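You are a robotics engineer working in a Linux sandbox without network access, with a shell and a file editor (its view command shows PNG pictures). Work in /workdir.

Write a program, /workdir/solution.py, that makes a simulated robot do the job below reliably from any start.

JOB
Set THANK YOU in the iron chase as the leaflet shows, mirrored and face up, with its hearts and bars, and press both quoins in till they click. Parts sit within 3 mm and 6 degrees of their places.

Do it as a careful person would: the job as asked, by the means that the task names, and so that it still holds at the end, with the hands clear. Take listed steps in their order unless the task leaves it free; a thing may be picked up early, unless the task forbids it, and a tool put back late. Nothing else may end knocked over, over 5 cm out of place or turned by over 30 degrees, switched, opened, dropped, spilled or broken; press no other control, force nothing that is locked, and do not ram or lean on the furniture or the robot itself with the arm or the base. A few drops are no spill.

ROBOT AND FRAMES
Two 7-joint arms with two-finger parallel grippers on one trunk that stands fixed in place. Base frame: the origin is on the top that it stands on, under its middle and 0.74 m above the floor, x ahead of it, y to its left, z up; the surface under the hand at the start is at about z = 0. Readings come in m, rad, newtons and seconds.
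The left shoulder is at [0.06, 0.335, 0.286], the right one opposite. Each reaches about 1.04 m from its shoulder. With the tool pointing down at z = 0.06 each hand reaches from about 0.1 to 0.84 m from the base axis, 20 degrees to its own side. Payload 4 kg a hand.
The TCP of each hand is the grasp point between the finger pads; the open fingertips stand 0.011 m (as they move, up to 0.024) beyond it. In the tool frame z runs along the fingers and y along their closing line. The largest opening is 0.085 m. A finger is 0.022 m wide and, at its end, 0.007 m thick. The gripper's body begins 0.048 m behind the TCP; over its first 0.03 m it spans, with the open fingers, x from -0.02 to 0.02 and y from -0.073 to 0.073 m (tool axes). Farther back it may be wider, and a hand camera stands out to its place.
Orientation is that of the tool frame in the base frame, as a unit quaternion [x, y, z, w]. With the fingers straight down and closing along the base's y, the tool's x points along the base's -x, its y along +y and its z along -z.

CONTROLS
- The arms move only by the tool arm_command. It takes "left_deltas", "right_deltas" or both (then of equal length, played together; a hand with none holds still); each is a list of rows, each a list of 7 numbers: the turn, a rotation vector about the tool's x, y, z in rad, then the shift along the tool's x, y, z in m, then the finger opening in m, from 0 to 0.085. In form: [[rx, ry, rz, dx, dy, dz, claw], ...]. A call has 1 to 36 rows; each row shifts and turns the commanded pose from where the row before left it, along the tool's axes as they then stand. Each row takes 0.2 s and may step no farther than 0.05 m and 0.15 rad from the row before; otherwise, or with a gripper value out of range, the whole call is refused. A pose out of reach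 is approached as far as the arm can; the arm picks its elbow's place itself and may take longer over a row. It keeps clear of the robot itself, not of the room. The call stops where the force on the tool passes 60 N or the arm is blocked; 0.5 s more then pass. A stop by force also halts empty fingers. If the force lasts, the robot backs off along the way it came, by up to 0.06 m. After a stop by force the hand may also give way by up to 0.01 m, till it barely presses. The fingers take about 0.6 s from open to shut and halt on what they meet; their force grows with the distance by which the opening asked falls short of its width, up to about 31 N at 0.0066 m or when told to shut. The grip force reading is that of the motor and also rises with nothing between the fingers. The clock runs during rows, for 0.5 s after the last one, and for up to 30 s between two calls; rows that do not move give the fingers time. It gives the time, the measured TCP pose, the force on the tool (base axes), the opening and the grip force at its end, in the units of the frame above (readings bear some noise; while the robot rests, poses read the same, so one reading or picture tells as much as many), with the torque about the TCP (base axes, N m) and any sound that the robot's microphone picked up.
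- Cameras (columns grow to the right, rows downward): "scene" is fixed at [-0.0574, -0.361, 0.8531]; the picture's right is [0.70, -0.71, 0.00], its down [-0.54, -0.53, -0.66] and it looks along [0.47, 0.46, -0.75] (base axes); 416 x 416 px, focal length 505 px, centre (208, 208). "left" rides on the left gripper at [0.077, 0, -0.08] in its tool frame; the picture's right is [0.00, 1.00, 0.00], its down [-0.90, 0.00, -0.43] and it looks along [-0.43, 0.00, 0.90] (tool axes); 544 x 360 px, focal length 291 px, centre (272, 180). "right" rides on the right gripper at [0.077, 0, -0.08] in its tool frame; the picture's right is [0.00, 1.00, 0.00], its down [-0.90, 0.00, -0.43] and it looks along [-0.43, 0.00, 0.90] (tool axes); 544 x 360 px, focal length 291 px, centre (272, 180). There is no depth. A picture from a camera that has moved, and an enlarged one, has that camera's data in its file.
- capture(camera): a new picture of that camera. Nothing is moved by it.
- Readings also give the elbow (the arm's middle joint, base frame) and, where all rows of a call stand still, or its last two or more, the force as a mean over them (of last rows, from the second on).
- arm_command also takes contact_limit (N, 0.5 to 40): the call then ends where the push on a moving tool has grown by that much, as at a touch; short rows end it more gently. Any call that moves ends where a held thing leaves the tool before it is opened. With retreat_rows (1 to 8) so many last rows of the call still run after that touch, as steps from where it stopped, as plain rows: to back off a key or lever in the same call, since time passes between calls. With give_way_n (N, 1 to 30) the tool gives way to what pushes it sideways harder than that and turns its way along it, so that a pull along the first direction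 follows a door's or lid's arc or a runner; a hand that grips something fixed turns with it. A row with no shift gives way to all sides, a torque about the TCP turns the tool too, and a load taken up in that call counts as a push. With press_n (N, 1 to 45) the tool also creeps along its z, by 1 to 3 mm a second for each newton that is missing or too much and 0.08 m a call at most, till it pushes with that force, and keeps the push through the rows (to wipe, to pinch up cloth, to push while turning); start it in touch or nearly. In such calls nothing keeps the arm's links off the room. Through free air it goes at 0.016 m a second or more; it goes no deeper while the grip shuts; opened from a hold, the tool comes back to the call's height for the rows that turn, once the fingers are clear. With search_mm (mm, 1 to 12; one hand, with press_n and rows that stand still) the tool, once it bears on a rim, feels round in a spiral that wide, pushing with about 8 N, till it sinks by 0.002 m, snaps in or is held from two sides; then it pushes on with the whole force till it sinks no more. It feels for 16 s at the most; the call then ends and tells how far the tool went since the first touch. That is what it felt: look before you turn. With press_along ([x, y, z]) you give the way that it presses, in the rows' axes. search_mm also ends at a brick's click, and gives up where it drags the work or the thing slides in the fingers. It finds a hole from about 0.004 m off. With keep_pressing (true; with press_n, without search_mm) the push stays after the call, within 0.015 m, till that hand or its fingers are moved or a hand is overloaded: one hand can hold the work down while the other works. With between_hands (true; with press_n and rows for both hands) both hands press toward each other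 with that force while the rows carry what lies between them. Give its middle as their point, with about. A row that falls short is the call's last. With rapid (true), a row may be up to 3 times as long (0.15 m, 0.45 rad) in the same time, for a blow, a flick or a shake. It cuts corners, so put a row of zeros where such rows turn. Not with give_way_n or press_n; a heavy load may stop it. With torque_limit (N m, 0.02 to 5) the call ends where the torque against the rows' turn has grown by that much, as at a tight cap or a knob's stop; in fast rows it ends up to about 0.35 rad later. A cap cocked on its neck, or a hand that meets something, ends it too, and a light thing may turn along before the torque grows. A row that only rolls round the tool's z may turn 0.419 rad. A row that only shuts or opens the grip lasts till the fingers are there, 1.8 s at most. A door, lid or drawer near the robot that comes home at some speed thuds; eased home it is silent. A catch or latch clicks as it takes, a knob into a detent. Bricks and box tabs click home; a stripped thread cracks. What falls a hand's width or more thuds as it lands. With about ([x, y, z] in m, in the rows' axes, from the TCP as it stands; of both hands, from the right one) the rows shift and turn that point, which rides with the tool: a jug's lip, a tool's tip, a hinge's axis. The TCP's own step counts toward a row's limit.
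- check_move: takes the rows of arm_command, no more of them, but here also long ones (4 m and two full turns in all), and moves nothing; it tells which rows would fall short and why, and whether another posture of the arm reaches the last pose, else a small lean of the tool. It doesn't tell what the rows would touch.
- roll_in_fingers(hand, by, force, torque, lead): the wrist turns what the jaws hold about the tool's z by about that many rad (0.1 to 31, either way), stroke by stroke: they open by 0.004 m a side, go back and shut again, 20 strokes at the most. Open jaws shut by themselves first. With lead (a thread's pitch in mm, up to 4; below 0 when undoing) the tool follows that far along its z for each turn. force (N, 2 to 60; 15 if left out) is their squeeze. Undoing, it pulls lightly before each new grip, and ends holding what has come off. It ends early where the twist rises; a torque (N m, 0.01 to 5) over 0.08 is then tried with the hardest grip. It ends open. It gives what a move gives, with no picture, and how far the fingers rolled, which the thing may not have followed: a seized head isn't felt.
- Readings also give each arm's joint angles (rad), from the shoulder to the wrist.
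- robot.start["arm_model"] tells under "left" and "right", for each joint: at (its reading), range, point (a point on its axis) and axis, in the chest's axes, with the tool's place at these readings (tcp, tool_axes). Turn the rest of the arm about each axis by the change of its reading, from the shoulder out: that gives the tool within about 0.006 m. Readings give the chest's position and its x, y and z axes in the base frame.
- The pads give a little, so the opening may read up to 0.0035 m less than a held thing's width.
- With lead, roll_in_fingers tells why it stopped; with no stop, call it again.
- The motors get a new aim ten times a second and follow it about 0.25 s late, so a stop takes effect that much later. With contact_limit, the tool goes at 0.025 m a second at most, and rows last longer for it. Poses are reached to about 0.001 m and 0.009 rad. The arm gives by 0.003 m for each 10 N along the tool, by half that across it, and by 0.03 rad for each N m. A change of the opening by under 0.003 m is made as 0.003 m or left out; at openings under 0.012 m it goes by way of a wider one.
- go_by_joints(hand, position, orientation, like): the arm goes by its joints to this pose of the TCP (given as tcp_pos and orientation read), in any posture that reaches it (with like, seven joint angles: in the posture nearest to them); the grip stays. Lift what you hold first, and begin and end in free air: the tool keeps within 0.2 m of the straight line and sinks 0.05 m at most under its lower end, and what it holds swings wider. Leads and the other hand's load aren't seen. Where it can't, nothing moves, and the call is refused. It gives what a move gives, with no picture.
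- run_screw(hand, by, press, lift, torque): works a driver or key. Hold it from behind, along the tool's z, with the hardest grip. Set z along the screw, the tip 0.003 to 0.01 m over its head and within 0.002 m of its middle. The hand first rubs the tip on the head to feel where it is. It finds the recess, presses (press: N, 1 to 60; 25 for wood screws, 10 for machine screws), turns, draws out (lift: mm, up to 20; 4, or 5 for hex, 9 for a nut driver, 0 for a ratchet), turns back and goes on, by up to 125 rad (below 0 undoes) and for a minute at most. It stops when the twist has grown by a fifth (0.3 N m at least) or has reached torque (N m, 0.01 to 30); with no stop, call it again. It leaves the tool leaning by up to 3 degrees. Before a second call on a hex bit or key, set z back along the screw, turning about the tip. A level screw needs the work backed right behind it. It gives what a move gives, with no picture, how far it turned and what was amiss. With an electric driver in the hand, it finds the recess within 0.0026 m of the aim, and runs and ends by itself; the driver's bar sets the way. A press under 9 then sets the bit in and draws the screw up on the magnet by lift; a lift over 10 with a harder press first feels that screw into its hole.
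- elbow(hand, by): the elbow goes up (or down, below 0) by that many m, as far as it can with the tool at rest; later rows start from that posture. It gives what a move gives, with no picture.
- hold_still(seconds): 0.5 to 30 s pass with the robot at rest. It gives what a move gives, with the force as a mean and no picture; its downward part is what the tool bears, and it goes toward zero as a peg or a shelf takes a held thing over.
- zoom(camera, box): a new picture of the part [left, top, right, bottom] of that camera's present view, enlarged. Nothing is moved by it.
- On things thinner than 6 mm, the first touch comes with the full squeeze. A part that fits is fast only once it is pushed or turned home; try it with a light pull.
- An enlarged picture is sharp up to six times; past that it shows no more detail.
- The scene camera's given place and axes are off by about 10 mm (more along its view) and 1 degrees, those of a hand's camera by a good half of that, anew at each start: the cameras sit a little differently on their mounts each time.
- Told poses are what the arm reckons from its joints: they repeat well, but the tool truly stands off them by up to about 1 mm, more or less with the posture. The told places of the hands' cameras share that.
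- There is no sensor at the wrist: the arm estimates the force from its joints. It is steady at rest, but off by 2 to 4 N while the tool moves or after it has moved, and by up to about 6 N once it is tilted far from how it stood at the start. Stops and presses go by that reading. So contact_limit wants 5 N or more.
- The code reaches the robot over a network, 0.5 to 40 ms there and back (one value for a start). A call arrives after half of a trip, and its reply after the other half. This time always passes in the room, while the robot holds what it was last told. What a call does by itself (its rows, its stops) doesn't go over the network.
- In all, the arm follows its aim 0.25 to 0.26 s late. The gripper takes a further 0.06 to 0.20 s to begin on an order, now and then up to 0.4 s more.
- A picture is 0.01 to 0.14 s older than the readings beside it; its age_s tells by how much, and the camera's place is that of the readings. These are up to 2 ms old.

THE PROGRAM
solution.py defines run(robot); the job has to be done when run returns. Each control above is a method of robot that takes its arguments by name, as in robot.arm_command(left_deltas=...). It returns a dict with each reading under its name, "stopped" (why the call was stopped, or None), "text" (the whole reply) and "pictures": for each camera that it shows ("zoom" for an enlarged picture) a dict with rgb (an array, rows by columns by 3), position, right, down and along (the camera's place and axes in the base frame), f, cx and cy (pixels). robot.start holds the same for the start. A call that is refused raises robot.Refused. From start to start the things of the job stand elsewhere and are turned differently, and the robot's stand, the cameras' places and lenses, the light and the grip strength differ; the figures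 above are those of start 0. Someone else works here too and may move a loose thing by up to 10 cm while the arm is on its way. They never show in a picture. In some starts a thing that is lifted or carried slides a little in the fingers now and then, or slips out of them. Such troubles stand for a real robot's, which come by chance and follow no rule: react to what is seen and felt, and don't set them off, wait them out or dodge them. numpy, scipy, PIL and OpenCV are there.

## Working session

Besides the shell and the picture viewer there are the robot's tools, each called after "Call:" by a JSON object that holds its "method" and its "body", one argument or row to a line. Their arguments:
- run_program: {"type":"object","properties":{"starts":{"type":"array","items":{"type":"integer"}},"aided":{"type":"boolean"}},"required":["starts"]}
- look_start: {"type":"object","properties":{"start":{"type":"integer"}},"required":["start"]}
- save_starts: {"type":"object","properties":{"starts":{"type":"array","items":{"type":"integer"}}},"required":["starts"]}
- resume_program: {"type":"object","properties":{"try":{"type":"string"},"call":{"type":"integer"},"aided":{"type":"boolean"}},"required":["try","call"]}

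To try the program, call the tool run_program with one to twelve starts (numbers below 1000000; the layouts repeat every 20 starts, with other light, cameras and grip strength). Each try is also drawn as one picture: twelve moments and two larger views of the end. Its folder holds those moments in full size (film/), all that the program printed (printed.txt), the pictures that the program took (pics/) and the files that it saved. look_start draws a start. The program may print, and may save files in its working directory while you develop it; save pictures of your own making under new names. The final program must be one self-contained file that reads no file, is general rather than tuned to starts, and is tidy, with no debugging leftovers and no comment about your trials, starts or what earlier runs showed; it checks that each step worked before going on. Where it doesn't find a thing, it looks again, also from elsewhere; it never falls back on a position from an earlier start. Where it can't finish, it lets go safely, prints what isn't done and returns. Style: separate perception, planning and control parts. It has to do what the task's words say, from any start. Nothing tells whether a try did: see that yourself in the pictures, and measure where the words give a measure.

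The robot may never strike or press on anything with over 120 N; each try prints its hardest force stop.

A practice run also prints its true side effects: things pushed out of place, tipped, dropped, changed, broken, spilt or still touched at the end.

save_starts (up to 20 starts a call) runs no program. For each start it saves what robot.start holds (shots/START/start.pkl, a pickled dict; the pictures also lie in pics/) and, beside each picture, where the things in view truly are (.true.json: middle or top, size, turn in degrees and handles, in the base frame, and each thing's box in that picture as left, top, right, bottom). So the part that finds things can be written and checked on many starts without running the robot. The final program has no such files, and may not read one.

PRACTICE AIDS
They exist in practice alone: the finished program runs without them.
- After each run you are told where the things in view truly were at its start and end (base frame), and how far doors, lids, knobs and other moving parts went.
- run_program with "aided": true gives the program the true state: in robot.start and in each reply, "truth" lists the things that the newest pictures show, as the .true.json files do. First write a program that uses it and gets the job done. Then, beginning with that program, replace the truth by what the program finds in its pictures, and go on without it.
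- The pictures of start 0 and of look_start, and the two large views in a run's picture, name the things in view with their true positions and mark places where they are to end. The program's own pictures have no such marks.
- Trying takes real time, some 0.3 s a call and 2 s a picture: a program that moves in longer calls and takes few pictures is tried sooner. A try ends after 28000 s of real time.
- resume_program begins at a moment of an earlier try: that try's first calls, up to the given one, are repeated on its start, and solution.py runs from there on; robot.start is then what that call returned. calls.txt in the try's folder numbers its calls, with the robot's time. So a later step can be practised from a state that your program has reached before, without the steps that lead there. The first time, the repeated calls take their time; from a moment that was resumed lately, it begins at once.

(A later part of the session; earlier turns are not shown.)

```bash
cd /workdir; wc -l src/*; cat build.sh; awk 'length>120' src/*; ls runs | tail -5
```

```text
   157 src/a_head.py
   163 src/b_model.py
   301 src/c_vision.py
   354 src/d_find.py
   500 src/e_plan.py
   126 src/f_control.py
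   466 src/g_job.py
  2067 total
#!/bin/bash
# build.sh: development build; build.sh final: the program alone
cd /workdir; cat src/*.py > lib.py
if [ "$1" = final ]; then cp lib.py solution.py; else cat lib.py dev.py > solution.py; fi
python3 -c "import solution"
031_start34
031_start35
031_start36
031_start37
031_start38
```

```bash
cd /workdir; cat src/a_head* src/b_model*
```

```text
"""Sets THANK YOU, mirrored, in the iron chase and locks it with both quoins.

The parts of this file: geometry, what is known of the things, perception, planning, control, the job.
"""
from collections import Counter
from contextlib import suppress
from dataclasses import dataclass, replace
from functools import cached_property, lru_cache
from itertools import count, islice, product

import cv2
import numpy as np
from scipy import ndimage
from scipy.optimize import least_squares
from scipy.spatial import ConvexHull
from scipy.spatial.transform import Rotation

# ================================================================ geometry

MM = 0.001
AXES = np.eye(3)
UP = AXES[2]
CORNERS = np.array(list(product((-0.5, 0.5), repeat=3)))
CUBE_TURNS = Rotation.create_group("O").as_matrix().round()         # the 24 ways in which a box can lie


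def wrap(angle, period=2 * np.pi):
    return (angle + period / 2) % period - period / 2


def turn(rotvec):
    return Rotation.from_rotvec(rotvec).as_matrix()


def rotvec_of(matrix):
    return Rotation.from_matrix(matrix).as_rotvec()


def spin(yaw):
    c, s = np.cos(yaw), np.sin(yaw)
    return np.array([[c, -s, 0.0], [s, c, 0.0], [0.0, 0.0, 1.0]])


def length(vectors):
    return np.linalg.norm(vectors, axis=-1)


def unit(vectors):
    return vectors / np.maximum(length(vectors), 1e-12)[..., None]


@dataclass(frozen=True, eq=False)
class Pose:
    """A place and a set of axes (the columns of R)."""
    p: np.ndarray
    R: np.ndarray

    def out(self, local):
        return np.asarray(local) @ self.R.T + self.p

    def into(self, points):
        return (np.asarray(points) - self.p) @ self.R

    def __matmul__(self, other):
        return Pose(self.out(other.p), self.R @ other.R)

    def inverse(self):
        return Pose(-self.p @ self.R, self.R.T)

    def shifted(self, by):
        return Pose(self.p + by, self.R)

    def turned(self, by):
        return Pose(self.p, self.R @ by)

    def at_height(self, z):
        return Pose(np.array([self.p[0], self.p[1], z]), self.R)

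    def apart(self, other):
        """The distance between the two, seen from above."""
        return length(self.p[:2] - other.p[:2])

    def angle_to(self, other):
        return length(rotvec_of(self.R.T @ other.R))

    @property
    def yaw(self):
        return float(np.arctan2(self.R[1, 0], self.R[0, 0]))

    @property
    def tilt(self):
        return float(np.arccos(np.clip(self.R[2, 2], -1, 1)))


def level(x, y, z, yaw=0.0):
    return Pose(np.array([x, y, z], float), spin(yaw))


@dataclass(frozen=True, eq=False)
class Box:
    pose: Pose
    size: np.ndarray

    @property
    def corners(self):
        return self.pose.out(CORNERS * self.size)

    def grown(self, margin):
        return Box(self.pose, self.size + 2 * margin)

    def distance(self, points):
        """How far the points lie outside it; below zero inside."""
        beyond = np.abs(self.pose.into(points)) - self.size / 2
        return length(np.maximum(beyond, 0)) + np.minimum(beyond.max(-1), 0)

    def hides(self, eye, points):
        """Whether it stands between the eye and each point."""
        origin = self.pose.into(eye)
        rays = self.pose.into(points) - origin + 1e-9
        ends = np.array([(side * self.size / 2 - origin) / rays for side in (-1, 1)])
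        enter, leave = ends.min(0).max(-1), ends.max(0).min(-1)
        return (enter < leave) & (leave > 0) & (enter < 1)


@dataclass(frozen=True, eq=False)
class Solid:
    """Many boxes as one thing: their middles, axes and half sizes."""
    p: np.ndarray
    R: np.ndarray
    half: np.ndarray

    @classmethod
    def of(cls, boxes):
        return cls(*(np.array(column) for column in zip(*((b.pose.p, b.pose.R, b.size / 2) for b in boxes))))

    def at(self, pose):
        return Solid(pose.out(self.p), pose.R @ self.R, self.half)

    def gap(self, other, enough=0.02):
        """How far the two are apart at the least (separating axes); zero or less where they meet."""
        offsets = other.p - self.p[:, None]
        beyond = np.abs(np.einsum("ijk,jkl->ijl", offsets, other.R)) - other.half
        i, j = np.nonzero(beyond.max(-1) - length(self.half)[:, None] < enough)
        mine, theirs = self.R[i].transpose(0, 2, 1), other.R[j].transpose(0, 2, 1)
        ways = np.hstack([mine, theirs, unit(np.cross(mine[:, :, None], theirs[:, None])).reshape(-1, 9, 3)])
        apart = (np.abs(ways @ offsets[i, j, :, None]) - np.abs(ways @ self.R[i]) @ self.half[i, :, None]
                 - np.abs(ways @ other.R[j]) @ other.half[j, :, None])
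        return float(apart.max(1).min(initial=enough))


def box_between(low, high, frame=level(0, 0, 0)):
    low, high = np.array(low, float), np.array(high, float)
    return Box(frame @ level(*(low + high) / 2), np.abs(high - low))


def rectangle(long, wide):
    return np.array([[1, 1], [-1, 1], [-1, -1], [1, -1]]) * [long / 2, wide / 2]


# ================================================================ what is known of the things
#
# The chase and all parts have the axes of the finished forme as the robot faces it: x to the right, y away, z up.

FLOOR, TRAY_FLOOR, TRAY_RIM = 8 * MM, 5 * MM, 10 * MM      # above the table; FLOOR is the chase's bed
CHASE_INSIDE, CHASE_PLATE = np.array([138.5, 99.9]) * MM, np.array([216, 149]) * MM
WALL, WALL_HEIGHT = 15 * MM, 12 * MM
RELIEF = 2.3 * MM                                          # of a letter above its block
TOLERANCE, ANGLE_TOLERANCE = 3 * MM, np.radians(6)         # by which a part may miss its place
LEAFLET, LEAFLET_SLOPE = np.array([0.42, 0.297]), np.radians(62)
ROOM = [((-2, 0.34, 0), (2, 1, 1)),                        # round the bolted-down chase: the wall behind it,
        ((-2, -0.14, 0), (-0.55, 0.11, 0.04)), ((-2, -0.14, 0), (-0.65, 1, 0.28)),      # the workplace to its left
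        ((0.585, -2, 0), (2, 2, 0.1)), ((0.72, -2, 0), (2, 2, 0.3))]                    # and the table to its right


@dataclass(frozen=True, eq=False)
class Kind:
    name: str
    size: np.ndarray
    material: str
    face: tuple = ()            # outlines of a block's raised letter
    symmetric: bool = True      # the same after half a turn
    slotted: bool = False       # a quoin: a slot in its top, and flanks that taper toward its foot

    @property
    def corners(self):
        corners = CORNERS * self.size
        if not self.slotted:
            return corners
        foot, taper = corners[::2], 1 - 0.34 * AXES[np.argmin(self.size[:2])]
        return np.vstack([corners[1::2], foot * [1, 1, 0.1], foot * taper])


def type_block(name, width, face, symmetric=False):
    """The face is given as corners in tenths of a millimetre, with a slash before a hole."""
    outlines = [np.array([xy.split(",") for xy in outline.split()], float) * MM / 10 for outline in face.split("/")]
    return Kind(name, np.array([width, 25.4, 21.1]) * MM, "type", tuple(outlines), symmetric)


BLOCKS = {kind.name: kind for kind in (
    type_block("heart", 18.5, "0,-69 15,-50 65,-1 77,21 77,44 67,63 47,75 20,73 0,50 -20,73 -47,75 -67,63 -77,44 "
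                              "-77,21 -65,-1 -15,-50"),
    type_block("A", 21.9, "-55,-110 -37,-55 37,-55 55,-110 95,-110 23,110 -23,110 -95,-110 / -25,-18 0,68 25,-18"),
    type_block("E", 17.1, "70,110 -64,110 -64,75 34,75 34,20 -56,20 -56,-16 34,-16 34,-75 -70,-75 -70,-110 70,-110"),
    type_block("H", 20.5, "87,110 45,110 45,23 -45,23 -45,110 -87,110 -87,-110 -45,-110 -45,-16 45,-16 45,-110 "
                          "87,-110"),
    type_block("K", 19.6, "-39,-110 24,-7 45,-28 45,-110 83,-110 83,110 45,110 45,17 -34,110 -76,110 -1,18 -83,-110"),
    type_block("N", 21.1, "-38,-110 50,52 50,-110 90,-110 90,110 38,110 -50,-52 -50,110 -90,110 -90,-110", True),
    type_block("O", 22.5, "96,21 87,58 68,85 41,104 0,110 -41,104 -68,85 -87,58 -96,21 -96,-21 -87,-58 -68,-85 "
                          "-41,-104 0,-110 41,-104 68,-85 87,-58 96,-21 / 56,-17 49,-45 31,-69 0,-78 -31,-69 -49,-45 "
                          "-56,-17 -56,17 -49,45 -31,69 0,78 31,69 49,45 56,17", True),
    type_block("R", 19.2, "-39,-110 3,-26 43,-26 43,-110 80,-110 80,110 -25,110 -49,100 -63,84 -72,55 -69,24 -60,1 "
                          "-35,-20 -80,-110 / -34,31 -35,51 -27,69 -8,75 43,75 43,11 -10,11 -25,17"),
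    type_block("S", 17.5, "43,-102 62,-84 73,-52 40,-46 30,-67 0,-78 -24,-74 -37,-61 -38,-40 -26,-24 35,-5 51,7 63,26 "
                          "64,59 58,83 40,101 -6,110 -40,103 -56,92 -67,57 -36,51 -21,75 9,78 29,67 31,43 14,29 "
                          "-33,14 -59,-1 -72,-28 -72,-58 -63,-85 -47,-101 -22,-110 15,-110", True),
    type_block("T", 18.0, "18,-110 18,75 73,75 73,110 -73,110 -73,75 -18,75 -18,-110"),
    type_block("U", 20.1, "0,-112 36,-105 65,-88 85,-48 85,110 44,110 44,-40 30,-69 0,-78 -30,-69 -44,-40 -44,110 "
                          "-85,110 -85,-48 -65,-88 -36,-105"),
    type_block("Y", 21.5, "21,-19 92,110 48,110 0,19 -48,110 -92,110 -21,-19 -21,-110 21,-110"))}
LONG_BAR = Kind("long bar", np.array([101.2, 12, 14.8]) * MM, "wood")
SIDE_BAR = Kind("side bar", np.array([11.9, 74.8, 14.8]) * MM, "steel")
BRASS_QUOIN = Kind("brass quoin", np.array([55.6, 22.8, 20]) * MM, "brass", slotted=True)
STEEL_QUOIN = Kind("steel quoin", np.array([22.8, 39.8, 20]) * MM, "steel", slotted=True)
FURNITURE = (LONG_BAR, SIDE_BAR, BRASS_QUOIN, STEEL_QUOIN)


@dataclass(frozen=True, eq=False)
class Part:
    """A part, the pose of its body's middle, and how surely it was seen there (0 to 1)."""
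    kind: Kind
    pose: Pose
    sure: float = 1.0

    @property
    def box(self):
        relief = RELIEF if self.kind.face else 0.0
        return Box(self.pose @ level(0, 0, relief / 2), self.kind.size + UP * relief)

    @property
    def foot(self):
        return self.box.corners[:, 2].min()

    @property
    def upright(self):
        return self.pose.tilt < 0.06

    def at(self, pose):
        return replace(self, pose=pose)

    def levelled(self):
        """Truly upright, if it is nearly so."""
        return self.at(level(*self.pose.p, self.pose.yaw)) if self.upright else self

    def resting_at(self, height):
        return self.at(self.pose.shifted(UP * (height - self.foot)))


@dataclass(frozen=True, eq=False)
class Slot:
    """Where a part belongs in the chase."""
    kind: Kind
    pose: Pose


def lay_out_forme():
    """The slots in the order of the leaflet's steps, packed into the far left corner."""
    slots = []
    left, far = CHASE_INSIDE * [-0.5, 0.5]

    def put(kind, x, y):
        slots.append(Slot(kind, level(x + kind.size[0] / 2, y - kind.size[1] / 2, kind.size[2] / 2)))

    y = far
    for row in (("K", "N", "A", "H", "T"), ("heart", "U", "O", "Y", "heart")):
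        for kind, x in zip(map(BLOCKS.get, row), np.cumsum([left] + [BLOCKS[name].size[0] for name in row])):
            put(kind, x, y)
        y -= BLOCKS["K"].size[1]
        put(LONG_BAR, left, y)
        y -= LONG_BAR.size[1]
    x = left + LONG_BAR.size[0]
    put(SIDE_BAR, x, far)
    x += SIDE_BAR.size[0]
    put(BRASS_QUOIN, left + 51.4 * MM - BRASS_QUOIN.size[0] / 2, (y - far + BRASS_QUOIN.size[1]) / 2)
    put(STEEL_QUOIN, (x - left - STEEL_QUOIN.size[0]) / 2, far - 38 * MM + STEEL_QUOIN.size[1] / 2)
    return slots


FORME = lay_out_forme()

# The hand, in the tool's axes.
OPEN = 0.085
PAD, TIP, FINGER = 22 * MM, 6.4 * MM, 12.2 * MM     # a finger's width; its thickness at the tip and farther up
TIP_LENGTH = 6.5 * MM
WRIST = 0.31                                        # from the TCP back to the wrist's bend
LENS_TILT = np.arcsin(0.43)
LENS = Pose(np.array([0.077, 0.0, -0.08]), turn([0, -LENS_TILT, 0]) @ spin(np.pi / 2))


def tip_reach(opening):
    """How far the fingertips stand beyond the TCP."""
    return float(np.interp(opening, [0.025, 0.04, 0.06, 0.085], [0.024, 0.0225, 0.019, 0.011]))


def finger_boxes(opening):
    tip, inner = tip_reach(opening), opening / 2
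    return [box_between((-PAD / 2, side * inner, tip - back), (PAD / 2, side * (inner + thick), tip - front))
            for side in (-1, 1) for thick, front, back in ((TIP, 0, TIP_LENGTH), (FINGER, TIP_LENGTH, 0.04))]


def linkage_boxes(opening):
    inner, wide = opening / 2, 0.052 + opening / 4
    return [box for side in (-1, 1) for box in (
        box_between((-0.014, side * inner, -0.04), (0.014, side * (inner + 0.03), tip_reach(opening) - 0.04)),
        box_between((-0.02, side * inner, -0.08), (0.02, side * wide, -0.04)))]


HAND_BODY = [box_between((-0.03, -0.04, -0.08), (0.03, 0.04, -0.05)),
             box_between((-0.043, -0.043, -WRIST), (0.043, 0.043, -0.08)),
             box_between((0.043, -0.025, -0.11), (0.097, 0.025, -0.075)),
             box_between((0.043, -0.048, -0.185), (0.09, 0.048, -0.145))]
```

```bash
cd /workdir; cat src/c_vision*
```

```text
# ================================================================ perception: pictures and edges

BRIGHT, YELLOW, RED = np.array([[0.5, 0.5, 0], [0, 1, -1], [1, -1, 0]], np.float32)     # weights of R, G and B
SHIFT_AND_YAW, WITH_HEIGHT, ALL_WAYS = np.eye(6)[[0, 1, 5]], np.eye(6)[[0, 1, 2, 5]], np.eye(6)


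class Camera:
    """What has been learnt about a hand's camera: how it truly sits, and its colour cast."""

    def __init__(self):
        self.mount = level(0, 0, 0)
        self.white = np.ones(3, np.float32)


class View:
    """One picture with the geometry to go between its pixels and the base frame."""

    def __init__(self, picture, camera, tool, opening, datum=level(0, 0, 0)):
        u, _, vt = np.linalg.svd(np.array([picture["right"], picture["down"], picture["along"]]).T)
        self.told = datum @ Pose(np.array(picture["position"], float), u @ vt)
        self.camera, self.tool, self.opening, self.raw = camera, tool, opening, picture["rgb"]
        self.f, self.centre = picture["f"], np.array([picture["cx"], picture["cy"]])
        self.size, self.copies = np.array(self.raw.shape[1::-1]), {}

    @property
    def pose(self):
        return self.told @ self.camera.mount

    def blurred(self, sigma):
        sigma = max(round(sigma * 2) / 2, 0.6)
        if sigma not in self.copies:
            self.copies[sigma] = cv2.GaussianBlur(self.raw.astype(np.float32), (0, 0), sigma)
        return self.copies[sigma]

    @cached_property
    def clear(self):
        """The pixels that the hand's own fingers leave free."""
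        mask = np.ones(self.raw.shape[:2], np.uint8)
        for box in finger_boxes(self.opening) + linkage_boxes(self.opening):
            hull = cv2.convexHull(self.project(self.tool.out(box.corners)).astype(np.int32))
            cv2.fillConvexPoly(mask, hull, 0)
        return mask > 0

    def project(self, points, pose=None):
        local = (pose or self.pose).into(points)
        return local[..., :2] / np.maximum(local[..., 2:], MM) * self.f + self.centre

    def pixel_size(self, points):
        return np.maximum(self.pose.into(points)[..., 2], MM) / self.f

    def shows(self, pixels, margin=2):
        within = np.all((pixels > margin) & (pixels < self.size - margin), axis=-1)
        at = np.clip(pixels, 0, self.size - 1).astype(int)
        return within & self.clear[at[..., 1], at[..., 0]]

    def share_of(self, points):
        return float(self.shows(self.project(points)).mean())

    def colours_at(self, pixels, sigma=0.0):
        """White-balanced colours at a two-dimensional array of pixel positions."""
        at = np.clip(pixels - 0.5, -1e4, 1e4).astype(np.float32)
        colours = cv2.remap(self.blurred(sigma), at[..., 0], at[..., 1], cv2.INTER_CUBIC, None, cv2.BORDER_REPLICATE)
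        return np.maximum(colours, 0) / self.camera.white

    def plan(self, frame, half, cell):
        """The picture laid flat on the frame's x-y plane (x along columns, y along rows), and where it is valid."""
        nx, ny = (int(round(h / cell)) for h in half)
        grid = np.zeros((2 * ny + 1, 2 * nx + 1, 3))
        grid[..., 0], grid[..., 1] = np.meshgrid(np.arange(-nx, nx + 1), np.arange(-ny, ny + 1))
        pixels = self.project(frame.out(grid * cell))
        return self.colours_at(pixels, 0.4 * cell / self.pixel_size(frame.p)), self.shows(pixels)

    def ground(self, pixel, height):
        """The point at that height which the pixel shows."""
        ray = self.pose.R @ np.r_[(pixel - self.centre) / self.f, 1]
        return self.pose.p + ray * (height - self.pose.p[2]) / min(ray[2], -0.2)


def neutral_colour(views):
    """The colour that the grey table takes in these views, scaled to a mean of one."""
    pixels = np.vstack([v.raw[::4, ::4][v.clear[::4, ::4]] for v in views]) + 1.0
    pixels = pixels[pixels.mean(1) > np.percentile(pixels.mean(1), 20)]
    return np.median(pixels / pixels.mean(1, keepdims=True), axis=0).astype(np.float32)


def box_means(image, size, cell):
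    """For every pixel, the image's mean over a box of this size (m) round it."""
    return cv2.blur(image, tuple(2 * int(s / cell / 2) + 1 for s in size))


def at_offset(image, offset, cell):
    """For every pixel, the image's value this far (m) from it."""
    return np.roll(image, [-int(round(o / cell)) for o in offset], axis=(1, 0))


def peaks(scores, least, spacing):
    """The (row, column) of the local maxima over that score, the highest first."""
    found = np.argwhere((scores == ndimage.maximum_filter(scores, spacing)) & (scores > least))
    return found[np.argsort(-scores[tuple(found.T)])]


class Edges:
    """Points on a thing's edges, each with its edge's number and direction and the way out across it.

    The tone is the colour that grows across an edge on the way out; without one, any change counts.
    """

    def __init__(self, segments, tone, spacing=1.5 * MM):
        rows = [(start + (end - start) * share, unit(end - start), outward, side)
                for side, (start, end, outward) in enumerate(segments)
                for share in np.linspace(0, 1, max(int(length(end - start) / spacing), 2) + 1)[1:-1]]
        self.points, self.along, self.outward, self.sides = map(np.array, zip(*rows))
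        self.tone = tone

    def seen_from(self, eye):
        """Where the points lie for an eye at this place (in the thing's axes), and which of them it sees."""
        return self.points, np.ones(len(self.points), bool)


class Prism(Edges):
    """Upright walls on closed outlines, whose inside lies to their left.

    A dark prism shows only as a silhouette, so its foot is seen where a wall faces the eye.
    """

    def __init__(self, outlines, top, tone, dark_down_to=None, spacing=1.5 * MM):
        rims = [np.c_[outline, np.full(len(outline), top)] for outline in outlines]
        walls = [(a, b, np.cross(unit(b - a), UP)) for rim in rims for a, b in zip(rim, np.roll(rim, -1, axis=0))]
        super().__init__(walls, tone, spacing)
        self.top, self.depth = top, 0.0 if dark_down_to is None else top - dark_down_to

    def seen_from(self, eye):
        facing = np.sum((eye - self.points) * self.outward, axis=1) > 0
        return self.points - np.outer(facing, UP * self.depth), np.full(len(facing), eye[2] > self.top)


@dataclass
class Trace:
    """A prism's points and the edges found for them in one view."""
    view: View
    prism: Prism
    points: np.ndarray
    pixels: np.ndarray
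    normals: np.ndarray
    pixel_size: np.ndarray
    seen: np.ndarray
    weights: np.ndarray

    def errors(self, pose, eye=None):
        """How far the points lie off their edges, in mm."""
        off = self.view.project(pose.out(self.points), eye) - self.pixels
        return np.sum(off * self.normals, axis=1) * self.pixel_size / MM

    def hits(self, pose):
        return self.weights * np.exp(-(self.errors(pose) / (0.45 + 0.4 * self.pixel_size / MM)) ** 2)


def trace_edges(view, prism, pose, reach, screens=()):
    """Seeks each of the prism's edges in the view, within reach (m) of where the pose puts it."""
    points, seen = prism.seen_from(pose.into(view.pose.p))
    placed = pose.out(points)
    pixels, pixel_size = view.project(placed), view.pixel_size(placed)
    normals = unit(view.project(placed + MM * prism.along @ pose.R.T) - pixels)[:, ::-1] * [1, -1]
    normals *= np.sign(np.sum((view.project(placed + MM * prism.outward @ pose.R.T) - pixels) * normals, 1))[:, None]
    grain = max(0.3 * MM / np.median(pixel_size), 1.0)
    span = float(np.clip(reach / np.median(pixel_size), 2 * grain, 60))
    steps, stride = np.linspace(-span, span, 2 * int(1.5 * span / grain) + 3, retstep=True)
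    colours = view.colours_at(pixels[:, None] + normals[:, None] * steps[:, None], 0.6 * grain)
    slope = np.gradient(colours, stride / grain, axis=1) / (colours.mean((1, 2), keepdims=True) + 30)
    slope = np.sqrt(np.mean(slope ** 2, axis=2)) if prism.tone is None else slope @ prism.tone
    best = np.clip(np.argmax(slope * np.exp(-0.7 * (steps / span) ** 2), axis=1), 1, len(steps) - 2)
    before, peak, after = (slope[np.arange(len(best)), best + k] for k in (-1, 0, 1))
    nudge = (before - after) / np.minimum(2 * (before - 2 * peak + after), -1e-9)
    seen = seen & view.shows(pixels, 1 + span)
    for screen in screens:
        seen &= ~screen.hides(view.pose.p, placed)
    offset = steps[best] + stride * np.clip(nudge, -1.5, 1.5)
    weights = np.clip(peak / 0.03, 0, 1) * (np.abs(nudge) < 1.5) * seen
    return Trace(view, prism, points, pixels + normals * offset[:, None], normals, pixel_size, seen, weights)


def nudged(pose, change):
    """The pose shifted by change[:3] (mm) and turned by change[3:] (0.02 rad), both in the base's axes."""
    return Pose(pose.p + MM * change[:3], turn(0.02 * change[3:]) @ pose.R)


def fit_edges(views, prisms, pose, reaches, ways=SHIFT_AND_YAW, screens=()):
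    """Moves the pose, in the given ways, till the prisms' edges lie on those of the views. Gives it and the traces."""
    for reach in reaches:
        traces = [trace_edges(view, prism, pose, reach * MM, screens) for view in views for prism in prisms]
        weights = np.concatenate([t.weights / (0.5 + t.pixel_size / MM) for t in traces]) ** 2
        errors, *others = (np.concatenate([t.errors(moved) for t in traces])
                           for moved in [pose] + [nudged(pose, way) for way in ways])
        slopes, change = (np.array(others) - errors).T, np.zeros(len(ways))
        for _ in range(6):
            trusted = slopes.T * weights / (1 + ((errors + slopes @ change) / (0.3 * reach)) ** 2)
            change = np.linalg.solve(trusted @ slopes + 0.02 * np.eye(len(ways)), -trusted @ errors)
        pose = nudged(pose, change @ ways)
    return pose, traces


def support(traces, pose, side=None):
    """The share of the points in view (all, or those of one side) that lie on a clear edge; a half if none is."""
    hits = np.concatenate([t.hits(pose)[t.seen & ((t.prism.sides == side) | (side is None))] for t in traces])
    return float((hits.sum() + 0.5) / (len(hits) + 1))


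# ================================================================ perception: the chase, the cameras, the leaflet

CHASE_FRAME = Prism((rectangle(*(CHASE_INSIDE + 2 * WALL)), rectangle(*CHASE_INSIDE)[::-1]), WALL_HEIGHT, BRIGHT,
                    dark_down_to=0.0, spacing=6 * MM)
LEAFLET_SHEET = Prism((rectangle(*LEAFLET),), 0.0, -BRIGHT, spacing=25 * MM)
FACING_ROBOT = -np.pi / 2


def chase_scores(view, frame, half, cell):
    """For each place in the frame's plane: how much darker a chase's walls are there than what borders them."""
    colours, valid = view.plan(frame, half, cell)
    flat = np.log(colours.mean(2) + 8)
    scores = np.zeros_like(flat)
    for axis in (0, 1):
        order = slice(None, None, 1 - 2 * axis)
        means = box_means(flat, (7 * MM, 25 * MM)[order], cell)
        for side, run in product((-1, 1), np.array([-0.38, 0.0, 0.38]) * CHASE_INSIDE[1 - axis]):
            wall, inner, outer = (at_offset(means, (side * (CHASE_INSIDE[axis] / 2 + off), run)[order], cell)
                                  for off in (WALL / 2, -9 * MM, WALL + 8 * MM))
            contrast = np.minimum(inner, outer + 0.2) - wall
            seen = at_offset(valid, (side * (CHASE_INSIDE[axis] / 2 + WALL), run)[order], cell)
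            scores += np.sign(contrast) * np.sqrt(np.abs(contrast)) * seen
    return scores


def match_chase(view, around, half, yaws, cell=2 * MM):
    """The best place for the chase in one view, within half (m) of a pose."""
    best, found = -np.inf, around
    for yaw in yaws:
        frame = level(*around.p[:2], FLOOR + WALL_HEIGHT, around.yaw + yaw)
        rim = int(0.1 / cell)
        scores = cv2.GaussianBlur(chase_scores(view, frame, (half + 0.1, half + 0.1), cell), (0, 0), 1.5)
        scores = scores[rim:-rim, rim:-rim]
        row, column = np.unravel_index(scores.argmax(), scores.shape)
        if scores.max() > best:
            place = frame.out(np.r_[(np.array([column, row]) - len(scores) // 2) * cell, 0])
            best, found = scores.max(), level(*place[:2], FLOOR, frame.yaw)
    return found


def find_chase(view):
    """The chase as this one view shows it, or None."""
    ahead = level(*view.ground(view.centre, FLOOR), FACING_ROBOT)
    rough = match_chase(view, ahead, 0.3, np.radians(np.arange(-48, 49, 6)), 3 * MM)
    pose, traces = fit_edges([view], [CHASE_FRAME], rough, (7, 5, 3, 1.5, 1), WITH_HEIGHT)
    found = support(traces, pose) * traces[0].seen.mean() > 0.6 and abs(pose.p[2] - FLOOR) < 0.025
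    return pose.at_height(FLOOR) if found else None


def calibrate(camera, views, chase):
    """Finds the camera's mount and the chase together, from views of it from several sides. Gives the chase."""
    traces = []
    for view in views:
        rough = match_chase(view, chase, 0.03, [0.0])
        pose, (trace,) = fit_edges([view], [CHASE_FRAME], rough, (6, 4, 2.5, 1.5), WITH_HEIGHT)
        if support([trace], pose) > 0.5 and trace.seen.mean() > 0.6:
            traces.append(trace)
    if len(traces) < 4:
        return None
    for reach in (1.5, 0.8, 0.8):
        def moved(change):
            mount = camera.mount @ Pose(MM * change[:3], turn(0.005 * change[3:6]))
            return mount, nudged(chase, change[6:] @ SHIFT_AND_YAW)

        def errors(change):
            mount, pose = moved(change)
            return np.concatenate([t.errors(pose, t.view.told @ mount) * t.weights for t in traces])
        camera.mount, chase = moved(least_squares(errors, np.zeros(9), loss="soft_l1", f_scale=0.3).x)
        traces = [trace_edges(view, CHASE_FRAME, chase, reach * MM) for view in views]
    return chase if support(traces, chase) > 0.6 else None


def leaflet_at(foot):
    """The pose of the leaflet's sheet when the middle of its lower edge lies there."""
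    return foot.turned(turn([LEAFLET_SLOPE, 0, 0])) @ level(0, LEAFLET[1] / 2, 0)


def find_leaflet(views, chase):
    """The pose of the leaflet's sheet, which stands somewhere behind the chase; or None."""
    places = chase.at_height(0).out(list(product(np.arange(-0.3, 0.3, 0.012), np.arange(0.05, 0.4, 0.01), [0])))
    borders = [LEAFLET_SHEET.points + off * LEAFLET_SHEET.outward for off in (-0.008, 0.014)]
    best, rough = -np.inf, None
    for yaw in chase.yaw + np.radians(np.arange(-20, 21, 4)):
        sheet, scores = leaflet_at(level(0, 0, 0, yaw)), np.zeros(len(places))
        for view in views:
            inner, outer = (view.project(places[:, None] + sheet.out(border)) for border in borders)
            contrast = np.log((view.colours_at(inner).mean(2) + 8) / (view.colours_at(outer).mean(2) + 8))
            scores += np.sum(np.clip(contrast, -0.3, 0.3) * view.shows(inner) * view.shows(outer), axis=1)
        if scores.max() > best:
            best, rough = scores.max(), sheet.shifted(places[scores.argmax()])
    pose, traces = fit_edges(views, [LEAFLET_SHEET], rough, (15, 10, 6, 4))
    return pose if sum(t.hits(pose).sum() for t in traces) > 15 else None
```

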